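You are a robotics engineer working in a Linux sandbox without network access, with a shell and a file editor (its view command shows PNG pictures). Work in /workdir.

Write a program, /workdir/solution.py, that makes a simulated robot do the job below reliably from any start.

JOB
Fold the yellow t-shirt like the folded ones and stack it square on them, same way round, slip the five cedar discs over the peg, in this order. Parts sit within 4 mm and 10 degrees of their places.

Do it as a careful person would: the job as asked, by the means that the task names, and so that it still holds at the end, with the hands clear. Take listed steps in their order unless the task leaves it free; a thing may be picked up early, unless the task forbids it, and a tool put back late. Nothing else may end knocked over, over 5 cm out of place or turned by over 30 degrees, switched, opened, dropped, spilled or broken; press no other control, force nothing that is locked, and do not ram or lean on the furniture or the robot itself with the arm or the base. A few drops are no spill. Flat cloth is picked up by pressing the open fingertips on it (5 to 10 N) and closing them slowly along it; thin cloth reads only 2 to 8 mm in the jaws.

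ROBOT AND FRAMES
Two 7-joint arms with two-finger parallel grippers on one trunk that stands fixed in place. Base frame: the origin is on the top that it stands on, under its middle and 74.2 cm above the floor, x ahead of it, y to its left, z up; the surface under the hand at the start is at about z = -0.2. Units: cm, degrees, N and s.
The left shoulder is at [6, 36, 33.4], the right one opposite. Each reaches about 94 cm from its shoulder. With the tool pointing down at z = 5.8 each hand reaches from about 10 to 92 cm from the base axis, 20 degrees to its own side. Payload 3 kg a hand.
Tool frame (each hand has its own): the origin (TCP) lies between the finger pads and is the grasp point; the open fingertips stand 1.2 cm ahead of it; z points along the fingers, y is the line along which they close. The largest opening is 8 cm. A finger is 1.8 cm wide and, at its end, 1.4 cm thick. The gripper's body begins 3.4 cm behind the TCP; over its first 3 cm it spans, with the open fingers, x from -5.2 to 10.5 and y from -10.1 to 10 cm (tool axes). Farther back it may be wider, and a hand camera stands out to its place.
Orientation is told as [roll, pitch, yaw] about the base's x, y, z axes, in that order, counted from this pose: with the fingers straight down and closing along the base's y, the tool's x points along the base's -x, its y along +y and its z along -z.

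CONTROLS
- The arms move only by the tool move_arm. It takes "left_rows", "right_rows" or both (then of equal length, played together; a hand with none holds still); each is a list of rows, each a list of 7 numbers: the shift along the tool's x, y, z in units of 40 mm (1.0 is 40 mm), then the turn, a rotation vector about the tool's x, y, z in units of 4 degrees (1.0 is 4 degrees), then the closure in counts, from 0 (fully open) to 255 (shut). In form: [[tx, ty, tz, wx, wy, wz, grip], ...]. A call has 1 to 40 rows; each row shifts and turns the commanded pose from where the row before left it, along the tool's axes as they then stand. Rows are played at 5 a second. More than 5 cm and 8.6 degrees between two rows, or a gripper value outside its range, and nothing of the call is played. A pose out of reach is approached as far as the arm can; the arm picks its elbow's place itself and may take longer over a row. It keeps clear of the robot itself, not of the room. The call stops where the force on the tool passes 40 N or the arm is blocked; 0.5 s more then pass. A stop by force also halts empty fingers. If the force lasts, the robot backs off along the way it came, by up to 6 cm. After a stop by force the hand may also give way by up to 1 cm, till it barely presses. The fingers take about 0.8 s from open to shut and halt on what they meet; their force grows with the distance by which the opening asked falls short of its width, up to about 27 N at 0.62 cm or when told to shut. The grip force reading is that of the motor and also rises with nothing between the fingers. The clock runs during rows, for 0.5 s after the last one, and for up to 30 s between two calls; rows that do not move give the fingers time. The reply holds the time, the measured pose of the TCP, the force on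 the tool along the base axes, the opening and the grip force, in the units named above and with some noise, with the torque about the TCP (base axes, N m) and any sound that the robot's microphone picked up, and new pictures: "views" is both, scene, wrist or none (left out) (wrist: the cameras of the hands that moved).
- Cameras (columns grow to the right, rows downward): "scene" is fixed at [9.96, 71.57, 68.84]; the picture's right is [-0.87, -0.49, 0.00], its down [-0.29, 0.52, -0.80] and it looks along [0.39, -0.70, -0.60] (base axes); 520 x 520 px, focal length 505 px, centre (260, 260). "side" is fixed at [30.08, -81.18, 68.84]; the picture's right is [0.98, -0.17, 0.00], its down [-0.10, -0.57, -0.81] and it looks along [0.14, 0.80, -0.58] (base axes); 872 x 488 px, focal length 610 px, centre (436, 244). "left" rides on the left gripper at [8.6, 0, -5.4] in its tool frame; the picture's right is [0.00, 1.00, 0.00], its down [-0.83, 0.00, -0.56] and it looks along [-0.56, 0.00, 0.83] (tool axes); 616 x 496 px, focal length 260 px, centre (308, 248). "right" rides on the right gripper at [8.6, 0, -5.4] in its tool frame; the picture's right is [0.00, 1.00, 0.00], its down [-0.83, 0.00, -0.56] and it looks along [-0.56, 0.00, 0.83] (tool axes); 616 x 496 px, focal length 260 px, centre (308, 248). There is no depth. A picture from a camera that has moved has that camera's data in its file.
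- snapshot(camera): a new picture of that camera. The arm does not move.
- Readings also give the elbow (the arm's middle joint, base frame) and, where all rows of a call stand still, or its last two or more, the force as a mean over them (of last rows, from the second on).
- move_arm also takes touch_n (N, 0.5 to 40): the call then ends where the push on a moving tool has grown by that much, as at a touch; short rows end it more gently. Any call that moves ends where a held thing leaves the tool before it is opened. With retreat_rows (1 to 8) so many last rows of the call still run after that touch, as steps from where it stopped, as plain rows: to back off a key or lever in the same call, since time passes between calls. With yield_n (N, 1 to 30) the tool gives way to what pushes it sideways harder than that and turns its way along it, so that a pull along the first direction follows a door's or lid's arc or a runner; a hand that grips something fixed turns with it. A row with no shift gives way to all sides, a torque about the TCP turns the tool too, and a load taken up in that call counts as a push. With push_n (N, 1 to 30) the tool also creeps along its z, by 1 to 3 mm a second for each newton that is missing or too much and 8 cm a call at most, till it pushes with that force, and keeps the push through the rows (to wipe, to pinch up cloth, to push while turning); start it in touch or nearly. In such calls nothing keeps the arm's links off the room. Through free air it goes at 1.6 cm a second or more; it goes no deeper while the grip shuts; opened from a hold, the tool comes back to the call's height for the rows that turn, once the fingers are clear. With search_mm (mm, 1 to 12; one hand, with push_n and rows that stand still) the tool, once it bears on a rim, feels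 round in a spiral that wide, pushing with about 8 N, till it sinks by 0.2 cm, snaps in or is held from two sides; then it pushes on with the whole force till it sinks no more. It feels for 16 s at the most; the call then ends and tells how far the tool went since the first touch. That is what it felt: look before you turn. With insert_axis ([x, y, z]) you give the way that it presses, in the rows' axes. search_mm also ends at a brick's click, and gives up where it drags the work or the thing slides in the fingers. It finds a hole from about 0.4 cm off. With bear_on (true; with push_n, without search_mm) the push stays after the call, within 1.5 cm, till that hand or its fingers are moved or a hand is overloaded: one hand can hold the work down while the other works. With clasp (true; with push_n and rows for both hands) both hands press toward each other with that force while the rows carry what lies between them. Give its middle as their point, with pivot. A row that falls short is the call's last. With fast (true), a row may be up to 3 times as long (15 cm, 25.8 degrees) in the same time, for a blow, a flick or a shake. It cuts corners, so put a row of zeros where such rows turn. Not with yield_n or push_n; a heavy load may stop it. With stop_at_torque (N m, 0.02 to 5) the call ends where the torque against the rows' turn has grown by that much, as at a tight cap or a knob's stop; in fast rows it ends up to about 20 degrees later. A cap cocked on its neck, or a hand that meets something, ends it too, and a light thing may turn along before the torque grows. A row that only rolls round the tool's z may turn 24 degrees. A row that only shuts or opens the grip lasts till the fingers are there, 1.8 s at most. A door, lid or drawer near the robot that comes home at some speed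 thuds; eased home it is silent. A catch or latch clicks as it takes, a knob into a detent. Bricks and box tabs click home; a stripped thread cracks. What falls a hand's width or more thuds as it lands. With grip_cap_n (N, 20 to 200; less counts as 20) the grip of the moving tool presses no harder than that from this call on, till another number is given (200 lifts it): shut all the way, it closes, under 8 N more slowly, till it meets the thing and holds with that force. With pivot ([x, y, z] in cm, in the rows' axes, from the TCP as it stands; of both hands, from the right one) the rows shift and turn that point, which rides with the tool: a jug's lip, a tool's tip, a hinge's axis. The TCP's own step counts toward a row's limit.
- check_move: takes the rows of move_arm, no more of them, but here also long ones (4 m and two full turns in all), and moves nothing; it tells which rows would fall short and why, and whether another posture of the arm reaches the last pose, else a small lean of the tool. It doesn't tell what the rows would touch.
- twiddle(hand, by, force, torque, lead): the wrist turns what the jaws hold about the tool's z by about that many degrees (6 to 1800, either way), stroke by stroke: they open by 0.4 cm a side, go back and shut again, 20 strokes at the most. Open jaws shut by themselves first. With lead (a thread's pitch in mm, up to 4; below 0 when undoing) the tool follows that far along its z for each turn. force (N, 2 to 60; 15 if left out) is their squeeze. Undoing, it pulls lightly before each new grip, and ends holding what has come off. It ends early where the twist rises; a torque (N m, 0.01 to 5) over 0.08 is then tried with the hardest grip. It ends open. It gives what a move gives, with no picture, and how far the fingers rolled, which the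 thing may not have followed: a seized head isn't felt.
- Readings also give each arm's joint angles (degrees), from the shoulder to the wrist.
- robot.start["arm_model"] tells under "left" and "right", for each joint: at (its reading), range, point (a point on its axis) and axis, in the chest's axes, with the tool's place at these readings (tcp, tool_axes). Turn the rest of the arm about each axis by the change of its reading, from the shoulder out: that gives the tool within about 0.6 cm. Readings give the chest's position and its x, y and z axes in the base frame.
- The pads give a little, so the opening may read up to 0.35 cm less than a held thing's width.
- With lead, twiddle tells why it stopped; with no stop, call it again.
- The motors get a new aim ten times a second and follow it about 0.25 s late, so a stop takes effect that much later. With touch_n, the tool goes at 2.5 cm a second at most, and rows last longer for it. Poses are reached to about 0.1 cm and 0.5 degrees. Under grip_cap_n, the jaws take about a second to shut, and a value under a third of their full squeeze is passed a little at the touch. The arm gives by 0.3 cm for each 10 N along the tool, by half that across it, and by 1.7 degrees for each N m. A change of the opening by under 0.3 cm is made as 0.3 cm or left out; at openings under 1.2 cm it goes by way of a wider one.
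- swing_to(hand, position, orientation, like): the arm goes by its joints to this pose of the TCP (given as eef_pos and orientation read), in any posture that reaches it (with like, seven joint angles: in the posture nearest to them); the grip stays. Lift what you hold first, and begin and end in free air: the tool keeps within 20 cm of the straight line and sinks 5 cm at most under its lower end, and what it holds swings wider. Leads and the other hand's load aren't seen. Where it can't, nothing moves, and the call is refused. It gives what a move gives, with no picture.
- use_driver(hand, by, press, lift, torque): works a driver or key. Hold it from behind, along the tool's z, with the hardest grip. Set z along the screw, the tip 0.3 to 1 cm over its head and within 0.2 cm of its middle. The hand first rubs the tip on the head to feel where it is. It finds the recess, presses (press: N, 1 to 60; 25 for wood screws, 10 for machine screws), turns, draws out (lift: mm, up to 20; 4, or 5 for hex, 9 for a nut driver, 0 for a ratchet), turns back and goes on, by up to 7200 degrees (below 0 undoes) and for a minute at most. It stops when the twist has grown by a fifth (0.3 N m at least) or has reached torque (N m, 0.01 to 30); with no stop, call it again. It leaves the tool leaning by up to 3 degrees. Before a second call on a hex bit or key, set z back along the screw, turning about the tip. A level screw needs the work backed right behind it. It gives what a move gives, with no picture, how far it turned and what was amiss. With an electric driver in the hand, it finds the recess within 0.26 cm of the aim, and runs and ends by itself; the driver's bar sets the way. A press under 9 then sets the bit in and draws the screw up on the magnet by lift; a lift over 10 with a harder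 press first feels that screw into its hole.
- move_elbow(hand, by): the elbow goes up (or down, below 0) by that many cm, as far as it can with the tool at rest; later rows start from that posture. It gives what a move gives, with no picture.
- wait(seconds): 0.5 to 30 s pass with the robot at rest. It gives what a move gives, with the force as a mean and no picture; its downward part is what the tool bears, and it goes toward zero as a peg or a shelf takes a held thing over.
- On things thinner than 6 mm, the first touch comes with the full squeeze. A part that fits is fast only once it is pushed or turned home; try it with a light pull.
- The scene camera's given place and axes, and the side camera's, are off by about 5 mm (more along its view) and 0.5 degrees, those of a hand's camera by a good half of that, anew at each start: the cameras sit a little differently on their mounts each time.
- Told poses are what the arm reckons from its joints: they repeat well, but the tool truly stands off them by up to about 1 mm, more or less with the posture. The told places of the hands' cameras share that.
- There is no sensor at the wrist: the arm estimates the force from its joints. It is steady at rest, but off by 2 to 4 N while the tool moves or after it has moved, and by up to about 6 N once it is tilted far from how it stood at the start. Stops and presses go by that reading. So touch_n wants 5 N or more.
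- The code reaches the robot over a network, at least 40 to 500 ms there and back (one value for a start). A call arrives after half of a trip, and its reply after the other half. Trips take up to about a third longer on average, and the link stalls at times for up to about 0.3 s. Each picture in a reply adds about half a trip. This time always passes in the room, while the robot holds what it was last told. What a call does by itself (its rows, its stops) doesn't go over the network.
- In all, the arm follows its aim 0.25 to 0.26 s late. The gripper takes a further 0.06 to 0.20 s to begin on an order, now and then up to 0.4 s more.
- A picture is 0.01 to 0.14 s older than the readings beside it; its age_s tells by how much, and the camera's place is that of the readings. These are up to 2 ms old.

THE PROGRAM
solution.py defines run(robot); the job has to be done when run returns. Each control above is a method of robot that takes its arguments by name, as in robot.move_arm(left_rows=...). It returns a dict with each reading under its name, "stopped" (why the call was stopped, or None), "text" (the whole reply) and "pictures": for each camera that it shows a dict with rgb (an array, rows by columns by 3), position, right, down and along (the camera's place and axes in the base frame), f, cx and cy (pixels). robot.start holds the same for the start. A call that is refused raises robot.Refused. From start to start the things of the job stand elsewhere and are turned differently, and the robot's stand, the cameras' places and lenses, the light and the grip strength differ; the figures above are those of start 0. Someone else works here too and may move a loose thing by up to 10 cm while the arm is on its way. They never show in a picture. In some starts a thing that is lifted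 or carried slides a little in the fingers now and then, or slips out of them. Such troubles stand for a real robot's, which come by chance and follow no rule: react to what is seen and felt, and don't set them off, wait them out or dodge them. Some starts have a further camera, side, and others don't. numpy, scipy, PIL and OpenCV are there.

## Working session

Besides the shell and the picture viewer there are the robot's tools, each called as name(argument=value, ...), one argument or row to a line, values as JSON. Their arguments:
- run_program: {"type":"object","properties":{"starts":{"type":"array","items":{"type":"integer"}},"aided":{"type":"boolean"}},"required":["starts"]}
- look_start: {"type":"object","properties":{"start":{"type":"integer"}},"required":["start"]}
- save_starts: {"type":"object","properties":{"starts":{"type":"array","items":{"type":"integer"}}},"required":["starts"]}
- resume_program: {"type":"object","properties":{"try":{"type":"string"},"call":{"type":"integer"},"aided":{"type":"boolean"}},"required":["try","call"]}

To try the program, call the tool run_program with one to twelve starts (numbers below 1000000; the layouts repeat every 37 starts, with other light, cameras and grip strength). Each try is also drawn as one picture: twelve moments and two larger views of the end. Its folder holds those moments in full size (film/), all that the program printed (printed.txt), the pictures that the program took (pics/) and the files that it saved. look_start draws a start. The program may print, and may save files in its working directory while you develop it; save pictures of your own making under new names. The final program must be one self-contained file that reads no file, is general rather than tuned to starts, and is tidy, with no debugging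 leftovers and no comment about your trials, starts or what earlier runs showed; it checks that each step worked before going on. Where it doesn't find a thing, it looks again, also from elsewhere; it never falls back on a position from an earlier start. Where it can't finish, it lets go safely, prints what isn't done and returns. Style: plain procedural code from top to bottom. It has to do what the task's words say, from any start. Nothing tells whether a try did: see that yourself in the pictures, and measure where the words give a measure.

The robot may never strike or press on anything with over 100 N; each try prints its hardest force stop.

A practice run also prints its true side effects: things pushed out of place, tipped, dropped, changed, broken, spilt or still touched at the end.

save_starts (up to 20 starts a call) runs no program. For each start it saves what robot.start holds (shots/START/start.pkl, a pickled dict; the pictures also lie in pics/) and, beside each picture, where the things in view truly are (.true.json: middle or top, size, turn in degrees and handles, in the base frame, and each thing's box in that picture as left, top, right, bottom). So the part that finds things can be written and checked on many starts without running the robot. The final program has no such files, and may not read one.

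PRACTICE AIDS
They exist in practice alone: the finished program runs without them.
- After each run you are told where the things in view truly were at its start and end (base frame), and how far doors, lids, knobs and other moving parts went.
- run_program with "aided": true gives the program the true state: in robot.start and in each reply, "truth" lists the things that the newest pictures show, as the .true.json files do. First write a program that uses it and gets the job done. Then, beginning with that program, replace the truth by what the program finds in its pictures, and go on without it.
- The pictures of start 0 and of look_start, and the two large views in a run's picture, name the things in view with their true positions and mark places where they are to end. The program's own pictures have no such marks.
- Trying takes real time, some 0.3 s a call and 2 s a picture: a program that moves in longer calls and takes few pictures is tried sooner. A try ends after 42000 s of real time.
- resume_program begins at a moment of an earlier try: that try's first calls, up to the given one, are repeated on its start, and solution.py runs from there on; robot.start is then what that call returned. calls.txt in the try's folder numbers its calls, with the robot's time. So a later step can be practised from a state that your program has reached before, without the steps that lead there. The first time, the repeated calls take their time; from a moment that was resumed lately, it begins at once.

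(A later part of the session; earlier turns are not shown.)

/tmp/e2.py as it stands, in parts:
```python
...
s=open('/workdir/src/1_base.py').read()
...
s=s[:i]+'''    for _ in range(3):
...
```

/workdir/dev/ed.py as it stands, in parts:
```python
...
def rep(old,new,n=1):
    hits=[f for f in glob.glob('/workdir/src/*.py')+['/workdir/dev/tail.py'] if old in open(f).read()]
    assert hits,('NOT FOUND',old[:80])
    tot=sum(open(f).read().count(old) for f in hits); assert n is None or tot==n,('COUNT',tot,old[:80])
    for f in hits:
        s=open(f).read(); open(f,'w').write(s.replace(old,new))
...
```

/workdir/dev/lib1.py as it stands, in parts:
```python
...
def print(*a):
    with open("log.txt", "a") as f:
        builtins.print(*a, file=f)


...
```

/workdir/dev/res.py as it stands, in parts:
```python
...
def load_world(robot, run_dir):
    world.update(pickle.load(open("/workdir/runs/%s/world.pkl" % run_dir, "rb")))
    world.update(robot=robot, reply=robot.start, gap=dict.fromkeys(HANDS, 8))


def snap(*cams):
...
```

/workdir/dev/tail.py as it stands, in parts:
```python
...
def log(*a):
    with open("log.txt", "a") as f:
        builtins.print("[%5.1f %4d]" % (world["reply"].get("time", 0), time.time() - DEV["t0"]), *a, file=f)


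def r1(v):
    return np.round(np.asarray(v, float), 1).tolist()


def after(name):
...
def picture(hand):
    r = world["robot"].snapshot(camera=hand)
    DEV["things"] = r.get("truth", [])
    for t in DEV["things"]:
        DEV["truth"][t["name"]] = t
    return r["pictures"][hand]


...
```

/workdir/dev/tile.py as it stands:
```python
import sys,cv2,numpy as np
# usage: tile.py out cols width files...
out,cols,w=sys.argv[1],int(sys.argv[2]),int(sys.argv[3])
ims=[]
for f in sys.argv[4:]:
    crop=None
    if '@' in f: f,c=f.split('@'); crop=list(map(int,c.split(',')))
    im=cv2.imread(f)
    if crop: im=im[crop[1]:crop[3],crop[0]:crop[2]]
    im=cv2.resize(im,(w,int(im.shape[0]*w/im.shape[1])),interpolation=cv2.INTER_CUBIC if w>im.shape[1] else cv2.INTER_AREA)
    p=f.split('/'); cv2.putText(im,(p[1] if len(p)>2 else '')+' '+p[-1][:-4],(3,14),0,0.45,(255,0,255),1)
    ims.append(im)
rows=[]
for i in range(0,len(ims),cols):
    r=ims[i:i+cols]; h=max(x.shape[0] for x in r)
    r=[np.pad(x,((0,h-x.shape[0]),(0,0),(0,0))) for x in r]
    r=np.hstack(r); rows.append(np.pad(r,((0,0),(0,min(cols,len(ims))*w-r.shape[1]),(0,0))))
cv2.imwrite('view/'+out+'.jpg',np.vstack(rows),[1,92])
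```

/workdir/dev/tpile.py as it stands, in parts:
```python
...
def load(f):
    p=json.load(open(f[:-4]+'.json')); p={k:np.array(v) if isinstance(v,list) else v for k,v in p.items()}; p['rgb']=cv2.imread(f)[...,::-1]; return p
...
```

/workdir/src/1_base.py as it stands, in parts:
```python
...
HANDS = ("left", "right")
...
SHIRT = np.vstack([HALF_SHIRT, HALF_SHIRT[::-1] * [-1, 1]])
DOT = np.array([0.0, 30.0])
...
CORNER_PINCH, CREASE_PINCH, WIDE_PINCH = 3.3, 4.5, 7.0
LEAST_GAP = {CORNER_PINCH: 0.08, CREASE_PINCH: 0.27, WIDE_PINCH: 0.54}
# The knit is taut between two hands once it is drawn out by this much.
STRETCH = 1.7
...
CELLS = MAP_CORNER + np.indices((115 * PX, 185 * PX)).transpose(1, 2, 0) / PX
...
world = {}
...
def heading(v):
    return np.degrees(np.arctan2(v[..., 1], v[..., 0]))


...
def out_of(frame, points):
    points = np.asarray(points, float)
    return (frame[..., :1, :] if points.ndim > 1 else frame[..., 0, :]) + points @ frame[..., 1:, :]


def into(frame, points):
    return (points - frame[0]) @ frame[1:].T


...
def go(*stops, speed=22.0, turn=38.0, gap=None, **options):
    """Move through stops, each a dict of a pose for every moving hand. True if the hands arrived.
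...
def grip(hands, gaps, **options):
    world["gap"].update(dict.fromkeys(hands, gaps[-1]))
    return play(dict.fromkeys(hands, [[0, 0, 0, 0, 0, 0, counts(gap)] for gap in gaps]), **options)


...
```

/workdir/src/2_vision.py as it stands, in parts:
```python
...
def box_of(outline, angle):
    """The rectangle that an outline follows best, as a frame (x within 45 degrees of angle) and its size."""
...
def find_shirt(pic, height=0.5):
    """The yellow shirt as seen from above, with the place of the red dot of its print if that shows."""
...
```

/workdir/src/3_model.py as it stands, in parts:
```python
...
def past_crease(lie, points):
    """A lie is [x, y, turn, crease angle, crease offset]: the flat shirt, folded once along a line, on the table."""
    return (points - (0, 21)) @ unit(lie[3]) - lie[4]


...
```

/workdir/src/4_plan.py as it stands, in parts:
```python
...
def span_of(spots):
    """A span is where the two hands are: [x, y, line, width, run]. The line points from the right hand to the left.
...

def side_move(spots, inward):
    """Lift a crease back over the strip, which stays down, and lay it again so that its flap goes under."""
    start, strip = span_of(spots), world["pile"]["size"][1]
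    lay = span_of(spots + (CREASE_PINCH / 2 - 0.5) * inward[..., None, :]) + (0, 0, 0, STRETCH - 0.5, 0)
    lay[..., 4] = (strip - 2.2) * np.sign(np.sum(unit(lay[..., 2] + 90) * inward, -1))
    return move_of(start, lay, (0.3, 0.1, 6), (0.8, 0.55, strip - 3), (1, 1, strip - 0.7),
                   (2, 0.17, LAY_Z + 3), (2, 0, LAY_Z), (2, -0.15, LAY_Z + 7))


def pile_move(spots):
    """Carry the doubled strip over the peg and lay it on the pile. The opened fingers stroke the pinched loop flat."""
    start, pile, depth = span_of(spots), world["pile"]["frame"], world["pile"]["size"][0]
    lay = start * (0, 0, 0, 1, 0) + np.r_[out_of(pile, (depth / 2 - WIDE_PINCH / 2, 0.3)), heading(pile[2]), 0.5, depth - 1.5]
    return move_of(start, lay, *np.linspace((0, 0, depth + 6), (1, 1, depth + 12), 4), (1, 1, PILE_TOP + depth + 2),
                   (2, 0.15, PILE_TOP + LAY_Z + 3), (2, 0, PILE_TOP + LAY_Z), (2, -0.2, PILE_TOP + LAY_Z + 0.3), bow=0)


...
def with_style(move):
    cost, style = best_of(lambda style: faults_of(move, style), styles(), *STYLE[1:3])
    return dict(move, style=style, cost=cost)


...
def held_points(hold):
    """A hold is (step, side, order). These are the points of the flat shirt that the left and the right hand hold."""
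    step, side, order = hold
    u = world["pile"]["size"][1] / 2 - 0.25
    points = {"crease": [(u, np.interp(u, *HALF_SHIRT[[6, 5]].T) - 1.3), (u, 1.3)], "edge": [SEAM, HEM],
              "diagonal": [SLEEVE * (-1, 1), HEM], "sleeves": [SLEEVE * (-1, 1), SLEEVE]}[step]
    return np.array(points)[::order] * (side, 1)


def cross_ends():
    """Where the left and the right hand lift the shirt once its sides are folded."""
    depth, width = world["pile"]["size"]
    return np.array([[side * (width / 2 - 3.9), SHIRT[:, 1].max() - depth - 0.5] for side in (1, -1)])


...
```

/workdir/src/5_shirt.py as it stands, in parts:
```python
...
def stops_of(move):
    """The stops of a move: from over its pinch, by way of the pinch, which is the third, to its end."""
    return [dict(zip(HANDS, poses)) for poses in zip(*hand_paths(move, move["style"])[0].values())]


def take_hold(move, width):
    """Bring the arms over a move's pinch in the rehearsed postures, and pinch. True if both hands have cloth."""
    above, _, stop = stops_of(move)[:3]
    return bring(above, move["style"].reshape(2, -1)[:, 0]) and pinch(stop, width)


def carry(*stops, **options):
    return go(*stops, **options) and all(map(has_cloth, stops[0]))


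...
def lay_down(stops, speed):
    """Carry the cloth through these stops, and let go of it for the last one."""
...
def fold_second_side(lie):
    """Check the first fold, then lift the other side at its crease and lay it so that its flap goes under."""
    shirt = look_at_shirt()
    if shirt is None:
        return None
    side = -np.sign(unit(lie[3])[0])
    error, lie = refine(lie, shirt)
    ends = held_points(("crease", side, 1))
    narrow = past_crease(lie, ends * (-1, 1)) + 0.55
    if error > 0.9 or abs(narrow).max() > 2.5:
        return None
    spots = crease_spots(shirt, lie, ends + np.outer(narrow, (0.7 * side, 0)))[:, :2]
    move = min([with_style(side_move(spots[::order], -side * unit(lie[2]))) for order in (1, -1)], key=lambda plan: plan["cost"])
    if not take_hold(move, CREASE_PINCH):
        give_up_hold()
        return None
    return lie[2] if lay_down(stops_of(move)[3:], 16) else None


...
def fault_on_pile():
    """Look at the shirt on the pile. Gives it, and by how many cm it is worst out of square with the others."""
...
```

View /workdir/view/hang.jpg

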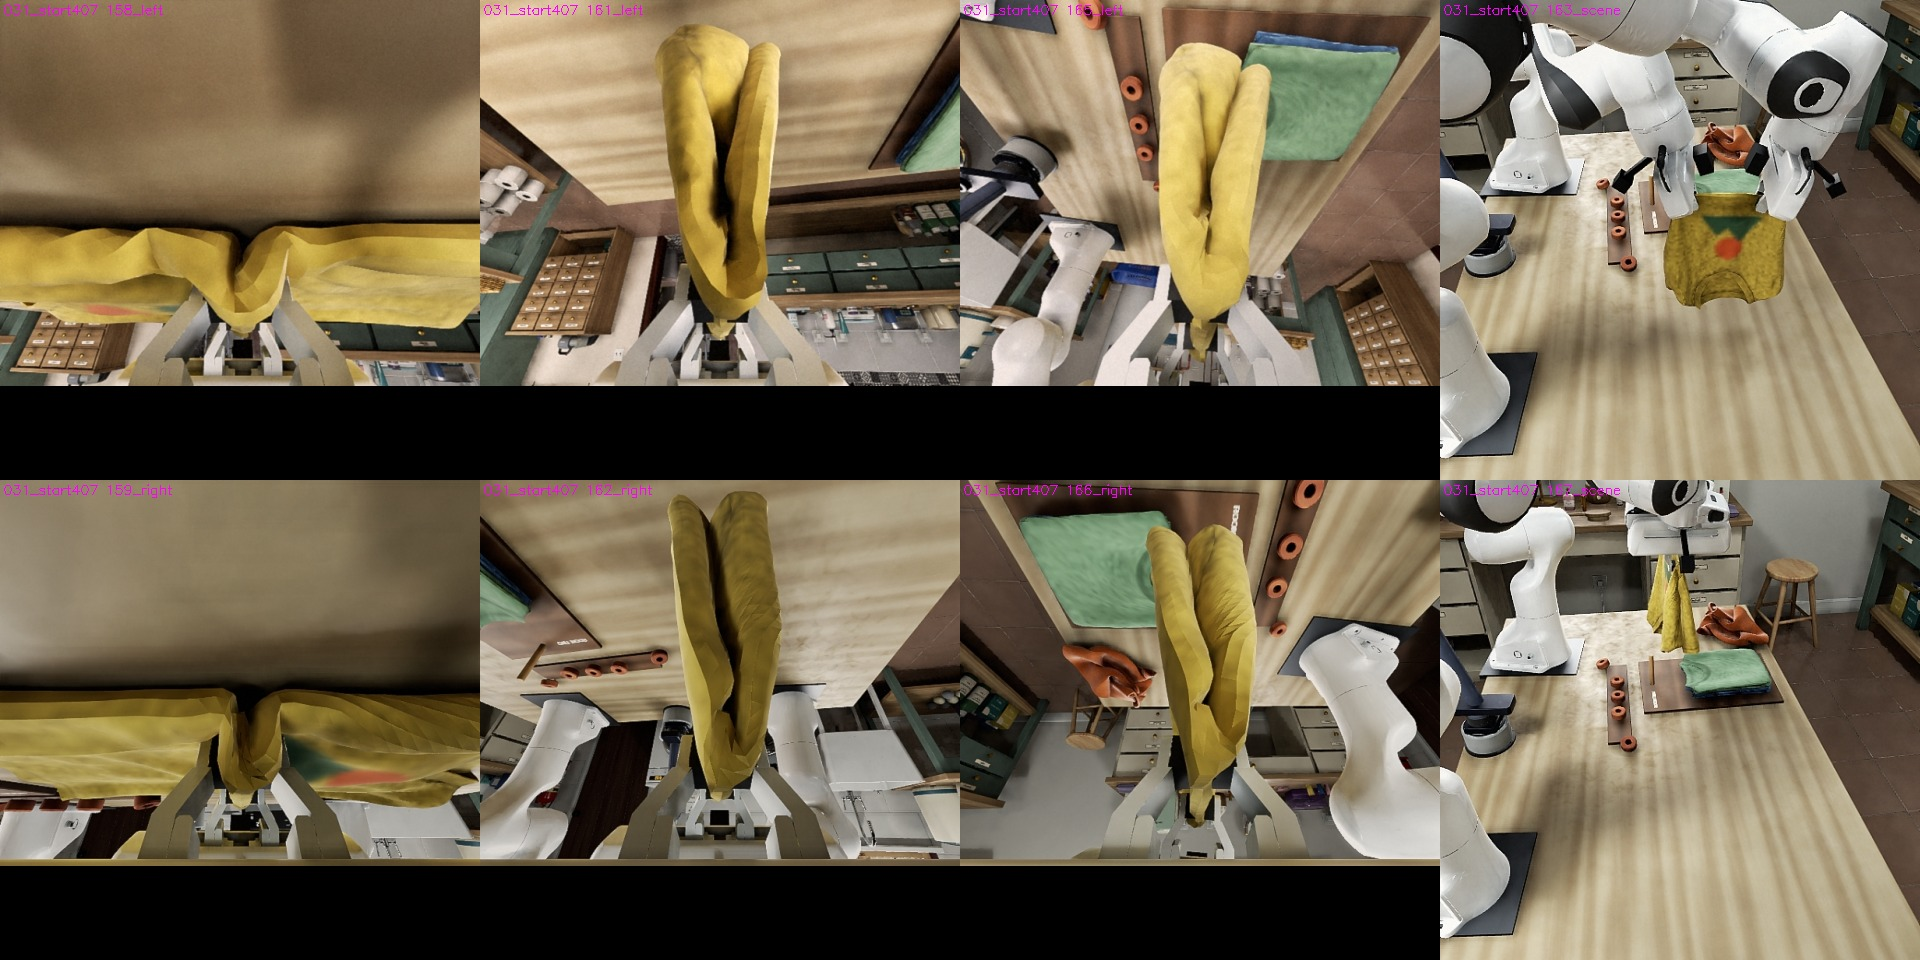

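```bash
cd /workdir && cat dev/ed.py | head -40; cat dev/r7.py; cat dev/tail.py; cat dev/mk.sh; cat runs/030_start407/log.txt | cut -c1-220
```

```text
import glob
def rep(old,new,n=1):
    hits=[f for f in glob.glob('/workdir/src/*.py')+['/workdir/dev/tail.py'] if old in open(f).read()]
    assert hits,('NOT FOUND',old[:80])
    tot=sum(open(f).read().count(old) for f in hits); assert n is None or tot==n,('COUNT',tot,old[:80])
    for f in hits:
        s=open(f).read(); open(f,'w').write(s.replace(old,new))
def fn(name,new):
    "replace a whole top-level function"
    for f in glob.glob('/workdir/src/*.py'):
        s=open(f).read(); i=s.find('\ndef %s('%name)
        if i>=0:
            j=s.find('\n\n\n',i+1); j=len(s)-1 if j<0 else j
            open(f,'w').write(s[:i+1]+new.strip('\n')+s[j:] if new else s[:i-2]+s[j:]); return
    raise Exception('no fn '+name)


def run(robot):
    load_world(robot, "025_start407")
    world.update(moves_left=2, lay_costs={})
    fold_shirt()


# ================================================================ DEV ONLY
import os, time, pickle, builtins, traceback
START = int(os.getcwd().split("start")[-1].split("_")[0]) if "_start" in os.getcwd() else -1
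DEV = {"n": 0, "t0": time.time(), "truth": {}, "im": None}


def log(*a):
    with open("log.txt", "a") as f:
        builtins.print("[%5.1f %4d]" % (world["reply"].get("time", 0), time.time() - DEV["t0"]), *a, file=f)


def r1(v):
    return np.round(np.asarray(v, float), 1).tolist()


def after(name):
    def deco(hook):
        inner = globals().get(name)
        def outer(*a, **k):
            out = inner(*a, **k)
            try:
                hook(out, *a, **k)
            except Exception:
                log("HOOK", traceback.format_exc())
            return out
        globals()[name] = outer
    return deco


def PXL(q):
    return np.round((np.asarray(q)[..., :2] - MAP_CORNER)[..., ::-1] * PX).astype("int32")


def flush(text=None):
    if DEV["im"] is not None:
        if text:
            DEV["text"].append(text)
        c = PXL(world["work"][0] + (0, 8))
        im = cv2.getRectSubPix(DEV["im"], (470, 320), tuple(map(float, c)))[::-1, ::-1].copy()
        for i, t in enumerate(DEV["text"]):
            cv2.putText(im, t, (3, 315 - 14 * i), 0, .45, (255, 0, 0), 1)
        cv2.imwrite("o%02d.png" % DEV["n"], im)


def picture(hand):
    r = world["robot"].snapshot(camera=hand)
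    DEV["things"] = r.get("truth", [])
    for t in DEV["things"]:
        DEV["truth"][t["name"]] = t
    return r["pictures"][hand]


_swing = swing_straight


def swing_straight(hand, q, *a):
    robot = world["robot"]
    class Spy:
        Refused = robot.Refused
        def __getattr__(self, n):
            return getattr(robot, n)
        def swing_to(self, **k):
            try:
                r = robot.swing_to(**k)
                d = np.array(r[hand + "_joint angles"]) - k["like"]
                extra = remarks(r)
                if abs(d).max() > 6 or r["stopped"] or "leant" in r["text"]:
                    log("   swung", hand[0], d.round().astype(int).tolist(), r["stopped"] or "", extra if r["stopped"] or "leant" in r["text"] else "")
                return r
            except robot.Refused as e:
                log("   REFUSED", r1(k["position"]), r1(k["orientation"]), str(e)[:170])
                raise
    world["robot"] = Spy()
    try:
        return _swing(hand, q, *a)
    finally:
        world["robot"] = robot


@after("play")
def _(out, rows, **k):
    r = world["reply"]
    extra = remarks(r)
    if extra:
        log("   remark:", extra, [reading(h, "finger_gap") for h in HANDS], [np.round(reading(h, "joint angles")).astype(int).tolist() for h in HANDS if " hand out" in r["text"] or r["stopped"] and "touch_n" not in k])


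@after("go")
def _(out, *stops, **k):
    if not out and "touch_n" not in k:
        log("   GO FAILED", {h: (r1(q), r1(pose(h)), r1(leeway(h, q)), r1(reading(h, "elbow"))) for h, q in stops[-1].items()})
    if k.get("touch_n") == 5:
        log("   stretched to %.1f of %.1f" % (length(pose("left")[:2] - pose("right")[:2]), length(stops[-1]["left"][:2] - stops[-1]["right"][:2])), [reading(h, "ft_force") for h in HANDS])


@after("pinch")
def _(out, stop, *a, **k):
    log("   pinch", out, [(h, reading(h, "finger_gap"), reading(h, "finger_force"), r1(pose(h)[2] - world["table_z"]), reading(h, "ft_force")[2]) for h in stop])


after("grip")(lambda out, hands, gaps, **k: len(gaps) > 4 and gaps[-1] == 0 and "push_n" in k and log("   closed", [reading(h, "finger_gap") for h in hands]))


@after("survey")
def _(out):
    log("survey", out, "z %.2f" % world["table_z"], r1(world["pile"]["frame"][0]), r1(heading(world["pile"]["frame"][1])), r1(world["pile"]["size"]), "work", r1(world["work"][0]), r1(heading(world["work"][1])), {k: DEV["truth"].get("folded green t-shirt", {}).get(k) for k in ("centre", "yaw")}, DEV["truth"].get("washing board", {}).get("foot_top_z"))
    pickle.dump({k: v for k, v in world.items() if k not in ("robot", "reply")}, open("world.pkl", "wb"))


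@after("find_shirt")
def _(out, pic, *a):
    if out:
        DEV["n"] += 1
        im = np.clip(out["rgb"][..., ::-1], 0, 255).astype("uint8").copy()
        im[abs(world["free"]) < .11] = (0, 255, 0)
        cv2.polylines(im, [PXL(out["outline"])], True, (0, 0, 0), 1)
        t = DEV["truth"].get("yellow t-shirt")
        if t:
            for p, c in zip(t["own_corners"] + [t["neck"]], [(0, 0, 255)] * 2 + [(0, 160, 0)] * 2 + [(0, 0, 0)]):
                cv2.circle(im, tuple(map(int, PXL(p))), 3, c, -1)
        DEV.update(im=im, text=[])
        pickle.dump((pic, t), open("o%02d.pkl" % DEV["n"], "wb"))
        log("look o%02d area %d" % (DEV["n"], area(out["mask"])), "whole" if out["whole"] else "CUT", t and (t["lies_open"], r1(t["top_z"] - world["table_z"])))
        flush()


@after("fit_shirt")
def _(out, shirt):
    if out[1] is not None:
        cv2.polylines(DEV["im"], [PXL(on_table(out[1], resample(SHIRT, .5)))], True, (255, 0, 0), 1)
        flush("e %.2f face %d" % (out[0], face_of(out[1], shirt)))
        log("   fit %.2f face %d" % (out[0], face_of(out[1], shirt)))


KINDS = ['Llim', 'Lreach', 'Lpole', 'Lself', 'Lhand', 'Rlim', 'Rreach', 'Rpole', 'Rself', 'Rhand', 'arms', 'Ltip', 'Rtip']


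def why(m):
    f = faults_of(m, m['style'])[:-16].reshape(13, -1); r = np.where(f < .85, 3 - 2 * f, (4.75 - f) / 3)
    return ' '.join('%s%.1f@%d' % (k, x.min(), x.argmin()) for k, x in zip(KINDS, r) if x.min() < 1.3)


_take_hold = take_hold


def take_hold(m, *a):
    st, L = m["start"], m["lay"]
    for sg, c in ((1, (255, 0, 255)), (-1, (255, 128, 0))):
        cv2.circle(DEV["im"], tuple(map(int, PXL(st[:2] + sg * st[3] / 2 * unit(st[2])))), 6, c, 2)
    cv2.polylines(DEV["im"], [PXL(out_of(lay_frame(L), [(L[3] / 2, abs(L[4])), (L[3] / 2, 0), (-L[3] / 2, 0)]))], False, (255, 255, 255), 1)
    h = m.get("hold")
    text = "%s cost %.0f (%d>%d) run %.0f" % ("%s%+d%s" % (h[0], h[1], "LR"[h[2] < 0]) if h else "fold", m["cost"], st[2], L[2], L[4])
    flush(text)
    log(" MOVE", text, why(m), m["style"].round().astype(int).tolist())
    pickle.dump(m, open("m%02d.pkl" % DEV["n"], "wb"))
    return _take_hold(m, *a)


for _n in ("give_up_hold", "trail_out", "fold_second_side", "stack_on_pile"):
    after(_n)(lambda out, *a, _n=_n: log("  ", _n, out))
after("locate_peg")(lambda out: log("locate_peg", out, np.round(world["peg"], 2).tolist(), {k: DEV["truth"].get("washing board", {}).get(k) for k in ("centre", "yaw", "foot_top_z")}))
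after("find_peg")(lambda out, *a: log("   find_peg", out if out is None else np.round(out, 2).tolist()))


@after("find_discs")
def _(out, pic, *a):
    T = [t["centre"][:2] for t in DEV.get("things", []) if t["name"] == "cedar disc"]
    log("   discs", r1(out), "err", T and r1([length(np.array(T) - d).min() for d in out]))


after("plan_grasp")(lambda out, *a: log("plan_grasp", out and (out[0], r1(out[1]), r1(leeway(*out))), DEV.pop("short", ""), DEV.pop("why", "")))
after("touch_down")(lambda out, h, by: log("   touch", out, "z %.2f" % (pose(h)[2] - world["table_z"]), np.round(pose(h)[:2], 2).tolist(), reading(h, "ft_force"), reading(h, "finger_gap")))
after("swing")(lambda out, h, q, *a: out or log("   SWING FAILED", h, r1(q), r1(leeway(h, q)), world["reply"]["stopped"]))
after("shortfall")(lambda out, h, way: "fall short" in out and DEV.update(short=DEV.get("short", 0) + 1, why=out[:200]))
after("lower_to_disc")(lambda out, h, *a: log("   lower %.2f" % out, a[1], r1(pose(h)), DEV.pop("short", ""), DEV.pop("why", "")))
for _n in ("fetch_disc", "grip_centred", "slip_over_peg", "thread_discs"):
    after(_n)(lambda out, *a, _n=_n: log("  ", _n, out, [reading(h, "finger_gap") for h in HANDS]))


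@after("fault_on_pile")
def _(out):
    s, pile = out[0], world["pile"]["frame"]
    f, size = box_of(s["outline"], heading(pile[1]))
    t = DEV["truth"].get("yellow t-shirt")
    log("FINAL fault %.1f" % out[1], "at", r1(into(pile, f[0])), r1(wrap(heading(f[1]) - heading(pile[1]))), "size", r1(size), "fill %.2f" % (area(s["mask"]) / size.prod()), t and {k: t[k] for k in ("size", "top_z") if k in t}, t and r1(into(pile, np.array(t["own_corners"] + [t["neck"]])[:, :2])))
    DEV["f"] = DEV.get("f", 0) + 1
    pic = pickle.load(open("o%02d.pkl" % DEV["n"], "rb"))[0]
    g = out_of(pile, np.stack(np.meshgrid(np.arange(17, -17, -.1), np.arange(15, -15, -.1), indexing="ij"), -1))
    im = np.clip(seen_at(pic, np.dstack([g, np.full(g.shape[:2], world["table_z"] + 6)]))[0], 0, 255).astype("uint8")[..., ::-1].copy()
    cv2.rectangle(im, (150 - 94, 170 - 114), (150 + 94, 170 + 114), (255, 0, 0), 1)
    tiles = [im]
    for cam in ("scene", "side"):
        if cam in world["robot"].start["pictures"]:
            p = picture(cam)
            d = np.r_[pile[0], 5] - p["position"]; z = d @ p["along"]
            w = int(p["f"] * 36 / z)
            tiles.append(cv2.resize(cv2.getRectSubPix(np.ascontiguousarray(p["rgb"][..., ::-1]), (w, w), (float(p["cx"] + p["f"] * (d @ p["right"]) / z), float(p["cy"] + p["f"] * (d @ p["down"]) / z))), (340, 340), interpolation=cv2.INTER_CUBIC))
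    cv2.imwrite("final%d.png" % DEV["f"], np.hstack(tiles))


def remarks(r):
    return [l.replace("out of reach, approached as far as the arm can", "short").split("; the commanded")[0][:150] for l in r["text"].split("\n") if not l.startswith(("left_", "right_", "chest", "time")) and "so far" not in l[:40] and "changed by as much as was asked" not in l and "joints allow a turn" not in l]
#!/bin/sh
# usage: mk.sh [extra files]   (dev build);  mk.sh final
cd /workdir
if [ "$1" = final ]; then cat src/*.py > solution.py; else cat src/*.py dev/tail.py "$@" > solution.py; fi
python3 -c "import ast;ast.parse(open('solution.py').read())" && wc -l solution.py
[219.0    3] look o01 area 1295 CUT (0.85, 2.5)
[221.6    5] look o02 area 1301 whole (0.85, 2.5)
[221.6    5]    fit 0.33 face 1
[221.6    9]  MOVE crease-1R cost 11 (112>86) run 36 Rlim1.3@10 [0, 15, 15, 10, 0, -1, 0, 0, 12, 15, 21, 16, 24, 1, 0, 0]
[242.3   44]    closed [0.33, 0.4]
[242.3   44]    pinch True [('left', 0.33, 30.3, 1.6, 6.9), ('right', 0.4, 31.0, 1.6, 6.0)]
[247.5   79]    stretched to 39.9 of 39.9 [[1.2, 0.4, -0.9], [-2.1, 2.1, 0.5]]
[263.4  129] look o03 area 1177 CUT (0.76, 2.7)
[266.1  131] look o04 area 1183 whole (0.76, 2.7)
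[266.1  132]  MOVE fold cost 1 (85>85) run -17  [0, 9, 15, 8, 0, 0, 0, 0, -8, 15, 15, 17, 1, -2, -1, 0]
[271.8  136]    swung l [-7, 0, 7, 0, -2, 0, 1]  
[287.0  194]    closed [0.37, 0.33]
[287.0  194]    pinch True [('left', 0.37, 36.7, 1.6, 5.9), ('right', 0.33, 36.8, 1.6, 2.2)]
[294.3  239]    fold_second_side 176.10588131744558
[311.5  250] look o05 area 848 whole (0.55, 3.0)
[311.5  251]  MOVE fold cost 8 (175>96) run 21 arms0.8@4 [-5, 20, 7, 8, 7, -1, 3, -8, 73, 20, 17, 17, -1, -2, 0, -6]
[334.0  354]    closed [0.88, 0.7]
[335.5  373]    pinch True [('left', 0.88, 6.3, 1.8, 7.2), ('right', 0.7, 30.9, 1.9, 7.2)]
[351.7  568]    stack_on_pile True
[352.9  576]    remark: ['left hand short: row 1 (row 1: the arm would meet the other arm; short by 1.1 cm and 0.0 degrees)'] [2.84, 2.76] [[44, 39, -40, 113, 49, 44, -111], [18, 69, 37, 56, -25, 52, -51]]
[364.9  583] look o06 area 523 whole (0.33, 8.7)
[364.9  583] FINAL fault 5.4 at [1.3, 0.2] 2.5 size [24.4, 25.0] fill 0.86 {'top_z': 8.2} [[-5.7, -7.5], [-6.2, 8.2], [-5.1, 3.8], [-4.9, -0.8], [-9.6, -0.4]]
```

```bash
cd /workdir && cat > /tmp/e.py <<'EOF'
import sys; sys.path.insert(0,'dev')
from ed import *
rep('''# The knit is taut between two hands''','''# A crease rolls out by this much when it is let go, and the shoulders spread when the doubled strip hangs.
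ROLL, SPREAD = 0.9, 1.4
# The knit is taut between two hands''')
rep('''    start, strip = span_of(spots), world["pile"]["size"][1]
''','''    start, strip = span_of(spots), strip_width() - ROLL
''')
rep('''def side_move(spots''','''def strip_width():
    return world["pile"]["size"][1] - SPREAD


def side_move(spots''')
rep('''    u = world["pile"]["size"][1] / 2 - 0.25
''','''    u = strip_width() / 2 - ROLL
''')
rep('''past_crease(lie, ends * (-1, 1)) + 0.55''','''past_crease(lie, ends * (-1, 1)) + ROLL''')
rep('''    depth, width = world["pile"]["size"]
    return np.array([[side * (width / 2 - 3.9), SHIRT[:, 1].max() - depth - 0.5] for side in (1, -1)])''','''    return np.array([[side * (strip_width() / 2 - 3.2), SHIRT[:, 1].max() - world["pile"]["size"][0] + 0.2] for side in (1, -1)])''')
rep('''(depth / 2 - WIDE_PINCH / 2, 0.3)''','''(depth / 2 - WIDE_PINCH / 2 - 1.5, 0.2)''')
rep('''for _n in ("give_up_hold",''','''after("box_of")(lambda out, o, a: out[1].max() > 33 and log("   box", r1(out[1]), "widths", r1([np.ptp(into(out[0], o)[abs(into(out[0], o)[:, 1] - v) < 1.5, 0]) for v in (-17, -9, -1, 7, 15)])))
for _n in ("give_up_hold",''')
EOF
python3 /tmp/e.py && dev/mk.sh dev/res.py dev/r7.py
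```

```text
1742 solution.py
```

resume_program(
  try="025_start407",
  call=79,
  aided=true,
)

```text
start 407: the program ran to its end; ended at 364 s after 51 calls; force stops 0; side effects: none; picture: runs/032_start407/film.png
truly, at the start (base frame, cm): yellow t-shirt middle [60.0, -36.0, 2.5], its own corners (two of the hem, then the upper outer ends) [[56.8, -37.1, 0.3], [59.3, -37.8, -0.4], [65.7, -44.7, -0.4], [57.5, -26.0, -0.4]], the middle of its top edge [64.4, -34.4, -0.4], 21% lying open; cedar disc middle [30.3, -2.8, 0.9], turned 84.0 degrees; cedar disc middle [28.7, 7.2, 1.1], turned 96.0 degrees; cedar disc middle [28.0, 13.8, 1.1], turned 96.0 degrees; cedar disc middle [27.4, 20.4, 1.1], turned 96.0 degrees; cedar disc middle [22.7, 29.6, 0.8], turned 67.0 degrees; folded green t-shirt middle [55.0, 21.5, 3.4], turned 97.0 degrees; folded blue t-shirt middle [55.0, 22.4, 1.3], turned 94.0 degrees; washing board middle [50.8, 21.6, 4.3], turned 96.0 degrees; orange towel middle [59.0, 49.4, 2.0], its own corners [[58.5, 57.5, 0.0], [49.4, 46.6, 0.9], [68.5, 45.3, -0.2], [55.1, 55.1, 4.8]], 24% lying open; cedar board middle [28.0, 13.8, -0.1], turned 96.0 degrees
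truly, at the end (base frame, cm): yellow t-shirt middle [55.5, 21.9, 5.8], its own corners (two of the hem, then the upper outer ends) [[45.7, 17.0, 5.2], [45.0, 25.4, 4.9], [50.9, 19.6, 6.3], [49.8, 25.8, 5.7]], the middle of its top edge [45.4, 20.2, 5.3], 26% lying open; cedar disc middle [30.3, -2.8, 0.9], turned 85.0 degrees; cedar disc middle [28.6, 7.2, 1.1], turned 96.0 degrees; cedar disc middle [28.0, 13.8, 1.1], turned 96.0 degrees; cedar disc middle [27.3, 20.4, 1.1], turned 96.0 degrees; cedar disc middle [22.7, 29.6, 0.8], turned 67.0 degrees; folded green t-shirt middle [55.0, 21.5, 3.4], turned 97.0 degrees; folded blue t-shirt middle [55.0, 22.4, 1.3], turned 94.0 degrees; washing board middle [50.8, 21.6, 4.3], turned 96.0 degrees; orange towel middle [59.0, 49.4, 2.0], its own corners [[58.5, 57.5, 0.0], [49.4, 46.6, 0.9], [68.5, 45.3, -0.2], [55.1, 55.1, 4.8]], 24% lying open
```

```bash
cd /workdir && cut -c1-230 runs/032_start407/log.txt; ls runs/032_start407; python3 dev/tile.py a 2 900 runs/032_start407/final1.png runs/032_start407/o05.png; grep -n snapshot runs/032_start407/calls.txt | tail -4
```

```text
[218.9    3] look o01 area 1294 CUT (0.85, 2.5)
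[222.2    6] look o02 area 1300 whole (0.85, 2.5)
[222.2    6]    fit 0.33 face 1
[222.2   11]  MOVE crease-1R cost 5 (112>74) run 35  [0, 15, 15, 15, 0, 0, 0, 0, 12, 15, 22, 16, 34, 2, 0, 0]
[252.8  101]    closed [0.34, 0.41]
[254.3  110]    pinch True [('left', 0.34, 37.1, 1.6, 6.3), ('right', 0.41, 13.1, 1.6, 8.0)]
[259.4  142]    stretched to 40.3 of 40.3 [[-0.8, -1.1, -1.7], [-2.1, 0.4, 0.7]]
[277.3  189] look o03 area 1109 whole (0.73, 2.4)
[277.3  190]  MOVE fold cost 1 (74>74) run -15  [1, 9, 14, 9, 0, -1, 0, 0, -10, 15, 16, 16, 2, -2, -3, 1]
[293.6  225]    closed [0.34, 0.28]
[293.6  225]    pinch True [('left', 0.34, 27.9, 1.5, 7.8), ('right', 0.28, 34.5, 1.6, 6.3)]
[300.7  267]    fold_second_side 165.32171470278885
[316.7  278] look o04 area 724 whole (0.48, 2.9)
[316.7  278]    box [17.2, 44.9] widths [16.9, 16.9, 16.5, 16.1, 16.3]
[316.7  279]  MOVE fold cost 3 (164>97) run 21  [3, 20, 12, 8, 5, -1, 3, -8, 62, 20, 19, 14, -1, 0, 0, -6]
[340.0  411]    closed [0.6, 0.87]
[341.4  434]    pinch True [('left', 0.6, 28.6, 1.8, 6.2), ('right', 0.87, 9.1, 1.8, 8.0)]
[352.4  567]    stack_on_pile True
[362.9  589] look o05 area 430 whole (0.26, 9.5)
[362.9  589] FINAL fault 2.0 at [-0.2, 0.4] 2.0 size [23.7, 21.4] fill 0.85 {'top_z': 9.0} [[-10.3, -3.2], [-9.9, 5.2], [-4.8, -1.3], [-5.1, 5.0], [-10.2, 0.0]]
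calls.txt
film
film.png
final1.png
log.txt
m02.pkl
m03.pkl
m04.pkl
o01.pkl
o01.png
o02.pkl
o02.png
o03.pkl
o03.png
o04.pkl
o04.png
o05.pkl
o05.png
pics
printed.txt
solution.py
99:99 277.6 s snapshot
112:112 310.5 s snapshot
115:115 317.1 s snapshot
130:130 363.3 s snapshot
```

View /workdir/view/a.jpg

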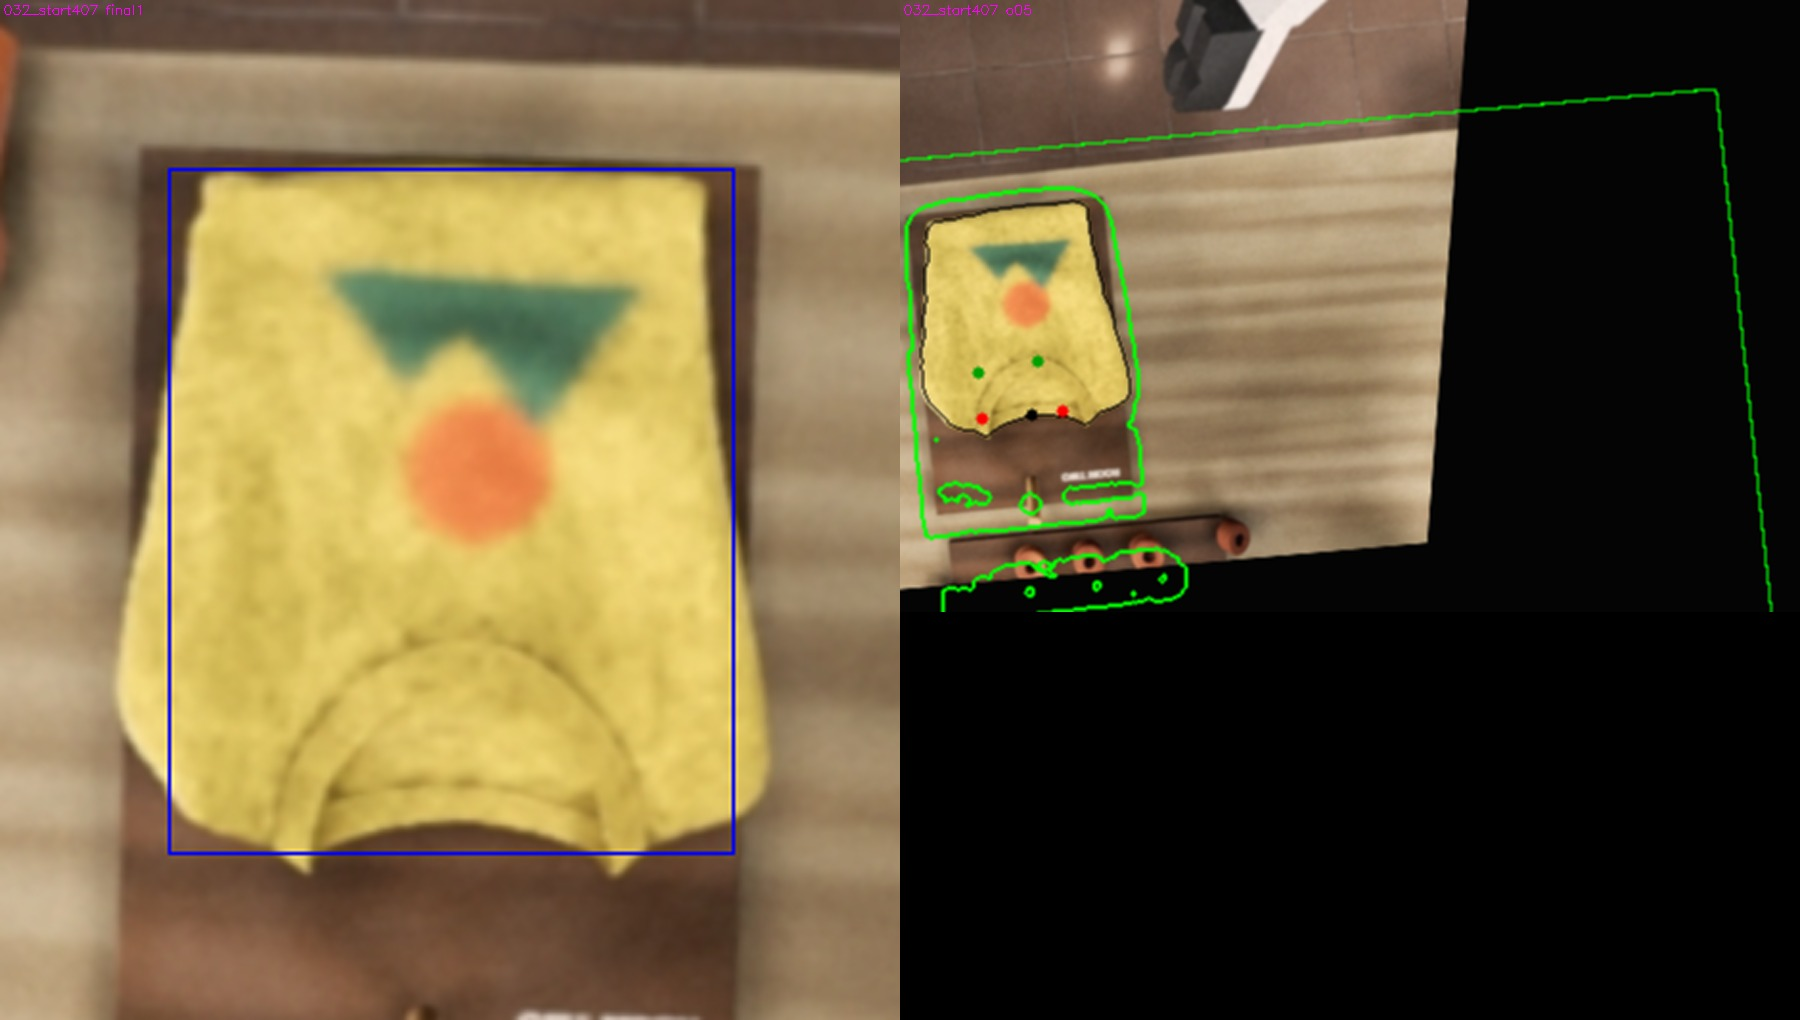

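```bash
cd /workdir && cat > dev/r8.py <<'EOF'


def pick(variants):
    for i in range(len(variants)):
        try:
            os.mkdir("/workdir/dev/lock/%d" % i)
            return variants[i]
        except FileExistsError:
            pass


def run(robot):
    V = pick(eval(open("/workdir/dev/variants.txt").read()))
    load_world(robot, "025_start407")
    log("VARIANT", V)
    shirt = find_shirt(picture("right"))
    c = CELLS[shirt["mask"]].mean(0)
    strip, size = box_of(shirt["outline"], heading(shirt["dot"] - c) - 90)
    ends = cross_ends()
    ends[:, 0] = np.array([1, -1]) * V.get("half", abs(ends[0, 0]))
    ends[:, 1] += V.get("up", 0)
    o = into(strip, shirt["outline"]); o = o[abs(o[:, 1] + 2) < 3]
    mid = (o[:, 0].min() + o[:, 0].max()) / 2
    log("strip", r1(size), r1(ends), r1(mid), r1(into(strip, shirt["dot"])))
    move = with_style(pile_move(out_of(strip, ends + (mid, into(strip, shirt["dot"])[1] - DOT[1]))))
    for k, v in V.get("lean", {}).items():
        move["style"][[k, k + 8]] = v
    move["lay"][3] += V.get("wider", 0)
    move["bow"] = V.get("bow", 0)
    stops = stops_of(move)
    if not take_hold(move, WIDE_PINCH):
        return
    if V.get("fast"):
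        go(*stops[3:-2], speed=V["fast"], turn=90)
        grip(HANDS, [2.8])
        go(stops[-1], speed=10)
    else:
        carry(*stops[3:-8])
        snap("scene")
        lay_down(stops[-8:], 14)
    fault_on_pile()
EOF
python3 - <<'EOF'
import sys; sys.path.insert(0,'/workdir/dev')
from ed import *
rep('''    log("FINAL fault''','''    o = into(f, s["outline"])
    log("FINAL widths", r1([np.ptp(o[abs(o[:, 0] - v) < 1.2, 1]) for v in (9, 4, -1, -4, -7)]))
    log("FINAL fault''')
EOF
echo '[dict(fast=36), dict(half=4.3), dict(half=6.4), dict(lean={1:5,2:35,3:30}, wider=1)]' > dev/variants.txt; rm -rf dev/lock; mkdir dev/lock; chmod 777 dev/lock; dev/mk.sh dev/res.py dev/r8.py;  python3 dev/tile.py a 2 900 runs/032_start407/o03.png runs/032_start407/o04.png
```

```text
1779 solution.py
```

View /workdir/view/a.jpg

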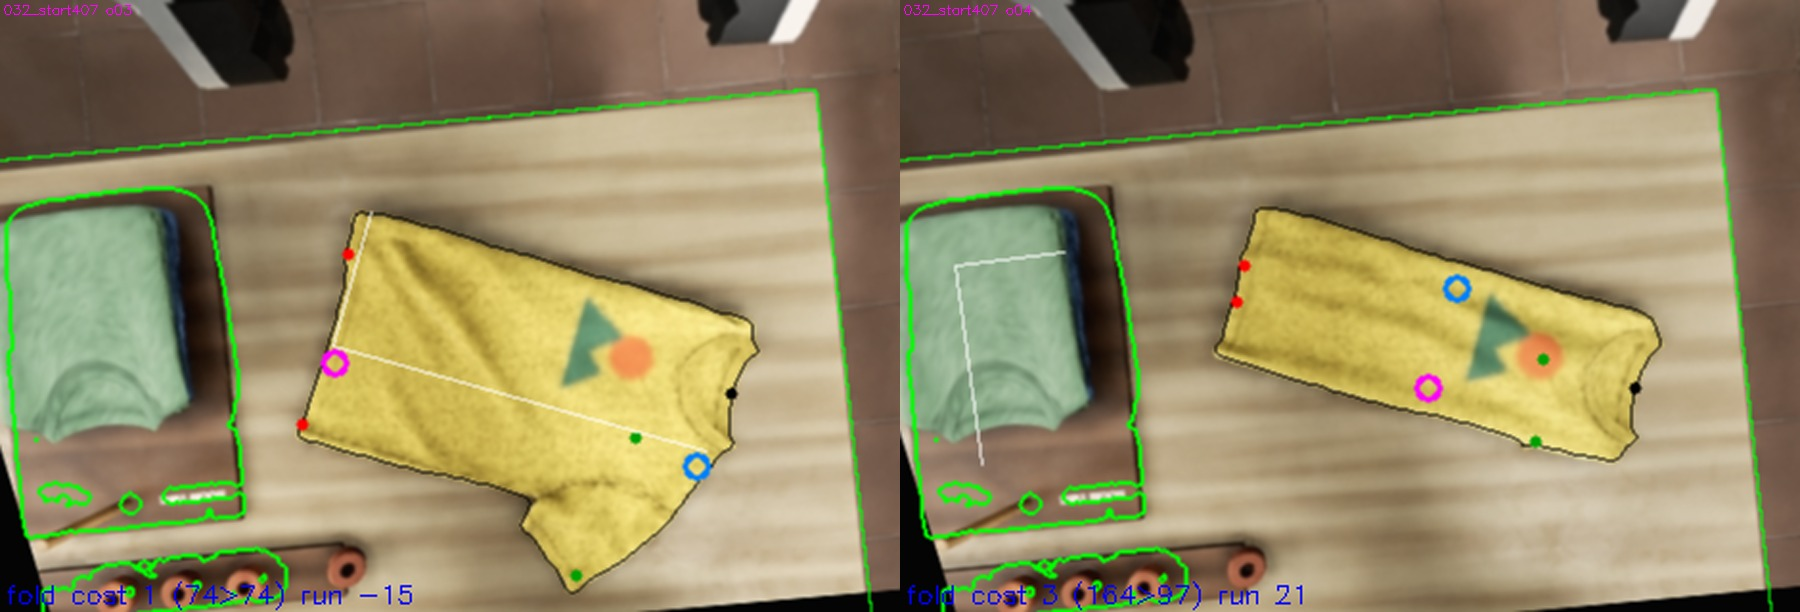

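```bash
cd /workdir && cat > /tmp/t3.py <<'EOF'
import pickle,glob,numpy as np
for d in sorted(glob.glob('runs/025_*')+glob.glob('runs/03[02]_*')):
    out=[]
    for f in sorted(glob.glob(d+'/o*.pkl')):
        pic,t=pickle.load(open(f,'rb'))
        if t and t['lies_open']>0.45:
            c=np.array(t['own_corners']); n=np.array(t['neck'])
            out.append('%s:%.1f(%.0f,%.0f|%.2f)'%(f[-6:-4],np.linalg.norm(c[:2].mean(0)-n),np.linalg.norm(c[0]-c[1]),np.linalg.norm(c[2]-c[3]),t['lies_open']))
    print(d[5:],' '.join(out[-6:]))
print(t)
EOF
python3 /tmp/t3.py
```

```text
025_start407 04:13.6(31,41|0.64) 05:29.1(29,45|0.66) 06:41.8(29,23|0.85) 07:41.8(29,23|0.85) 08:41.3(18,18|0.77) 09:40.9(6,5|0.49)
025_start409 05:30.4(30,46|0.69) 06:42.2(26,28|0.82) 07:41.7(23,21|0.79) 08:41.7(23,21|0.79) 09:39.6(17,20|0.74) 10:40.0(4,6|0.49)
025_start413 07:40.9(29,28|0.85) 08:41.1(29,31|0.88) 09:39.8(16,18|0.71) 10:40.9(7,4|0.51) 11:40.9(7,4|0.51) 12:37.4(12,20|0.56)
025_start416 08:42.0(10,9|0.53) 09:42.0(10,9|0.53) 10:37.5(19,19|0.54) 11:41.3(29,26|0.87) 12:41.0(17,19|0.73) 13:40.3(3,6|0.49)
025_start420 05:38.5(30,13|0.58) 06:40.8(19,22|0.73) 07:41.9(30,27|0.89) 08:42.4(17,17|0.73) 09:41.9(5,8|0.53)
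025_start421 05:29.8(29,48|0.67) 06:29.8(29,48|0.67) 07:42.4(29,28|0.86) 08:42.4(29,28|0.86) 09:43.1(21,18|0.76) 10:41.9(5,10|0.49)
025_start424 07:40.8(15,27|0.71) 10:30.5(22,44|0.62) 11:39.0(22,28|0.74) 12:40.8(26,19|0.78) 13:40.8(26,19|0.78) 14:40.9(22,22|0.76)
025_start428 04:15.6(32,40|0.65) 05:29.9(30,44|0.63) 06:41.2(24,25|0.73) 07:40.5(20,18|0.74) 08:41.6(6,5|0.53)
025_start431 04:16.4(30,45|0.63) 05:28.6(27,48|0.67) 06:34.1(25,27|0.71) 07:27.8(25,42|0.48) 08:27.8(25,42|0.48) 11:39.4(21,20|0.54)
025_start435 04:17.0(28,46|0.68) 05:19.8(30,46|0.71) 06:27.4(30,48|0.65) 07:39.8(26,27|0.77) 08:42.0(19,19|0.72) 09:42.0(10,10|0.54)
025_start436 05:28.7(30,43|0.61) 06:41.3(30,31|0.87) 07:41.3(22,20|0.77) 08:41.3(22,20|0.77) 09:40.0(22,20|0.73) 10:40.7(16,9|0.51)
025_start439 06:28.4(30,48|0.68) 07:33.4(29,27|0.71) 08:28.8(29,48|0.64) 09:41.8(22,28|0.83) 10:42.9(19,18|0.77) 11:42.2(9,10|0.54)
030_start407 01:41.8(29,23|0.85) 02:41.8(29,23|0.85) 03:42.4(21,20|0.76) 04:42.4(21,20|0.76) 05:42.0(8,6|0.55)
032_start407 01:41.8(29,23|0.85) 02:41.8(29,23|0.85) 03:42.9(19,16|0.73) 04:42.5(4,9|0.48)
{'name': 'yellow t-shirt', 'centre': [55.5, 21.9, 5.8], 'corners': [[66.5, 15.0, 6.3], [64.6, 30.7, 6.3], [45.4, 28.7, 5.1], [47.7, 10.8, 6.1]], 'top_z': 9.0, 'own_corners': [[45.7, 17.0, 5.2], [45.0, 25.4, 4.9], [50.9, 19.6, 6.3], [49.8, 25.8, 5.7]], 'lies_open': 0.26, 'neck': [45.4, 20.2, 5.3]}
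```

resume_program(
  try="032_start407",
  call=115,
  aided=true,
)

```text
start 407: the program ran to its end; ended at 363 s after 15 calls; force stops 0; side effects: none; picture: runs/033_start407/film.png
truly, at the start (base frame, cm): yellow t-shirt middle [60.0, -36.0, 2.5], its own corners (two of the hem, then the upper outer ends) [[56.8, -37.1, 0.3], [59.3, -37.8, -0.4], [65.7, -44.7, -0.4], [57.5, -26.0, -0.4]], the middle of its top edge [64.4, -34.4, -0.4], 21% lying open; cedar disc middle [30.3, -2.8, 0.9], turned 84.0 degrees; cedar disc middle [28.7, 7.2, 1.1], turned 96.0 degrees; cedar disc middle [28.0, 13.8, 1.1], turned 96.0 degrees; cedar disc middle [27.4, 20.4, 1.1], turned 96.0 degrees; cedar disc middle [22.7, 29.6, 0.8], turned 67.0 degrees; folded green t-shirt middle [55.0, 21.5, 3.4], turned 97.0 degrees; folded blue t-shirt middle [55.0, 22.4, 1.3], turned 94.0 degrees; washing board middle [50.8, 21.6, 4.3], turned 96.0 degrees; orange towel middle [59.0, 49.4, 2.0], its own corners [[58.5, 57.5, 0.0], [49.4, 46.6, 0.9], [68.5, 45.3, -0.2], [55.1, 55.1, 4.8]], 24% lying open; cedar board middle [28.0, 13.8, -0.1], turned 96.0 degrees
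truly, at the end (base frame, cm): yellow t-shirt middle [55.1, 21.3, 5.7], its own corners (two of the hem, then the upper outer ends) [[44.1, 16.7, 4.4], [43.6, 26.3, 5.5], [51.4, 18.4, 5.8], [49.1, 25.0, 5.4]], the middle of its top edge [45.4, 18.5, 5.1], 27% lying open; cedar disc middle [30.3, -2.8, 0.9], turned 85.0 degrees; cedar disc middle [28.6, 7.2, 1.1], turned 96.0 degrees; cedar disc middle [28.0, 13.8, 1.1], turned 96.0 degrees; cedar disc middle [27.3, 20.4, 1.1], turned 96.0 degrees; cedar disc middle [22.7, 29.6, 0.8], turned 67.0 degrees; folded green t-shirt middle [55.0, 21.5, 3.4], turned 97.0 degrees; folded blue t-shirt middle [55.0, 22.4, 1.3], turned 94.0 degrees; washing board middle [50.8, 21.6, 4.3], turned 96.0 degrees; orange towel middle [59.0, 49.4, 2.0], its own corners [[58.5, 57.5, 0.0], [49.4, 46.6, 0.9], [68.5, 45.3, -0.2], [55.1, 55.1, 4.8]], 24% lying open
```

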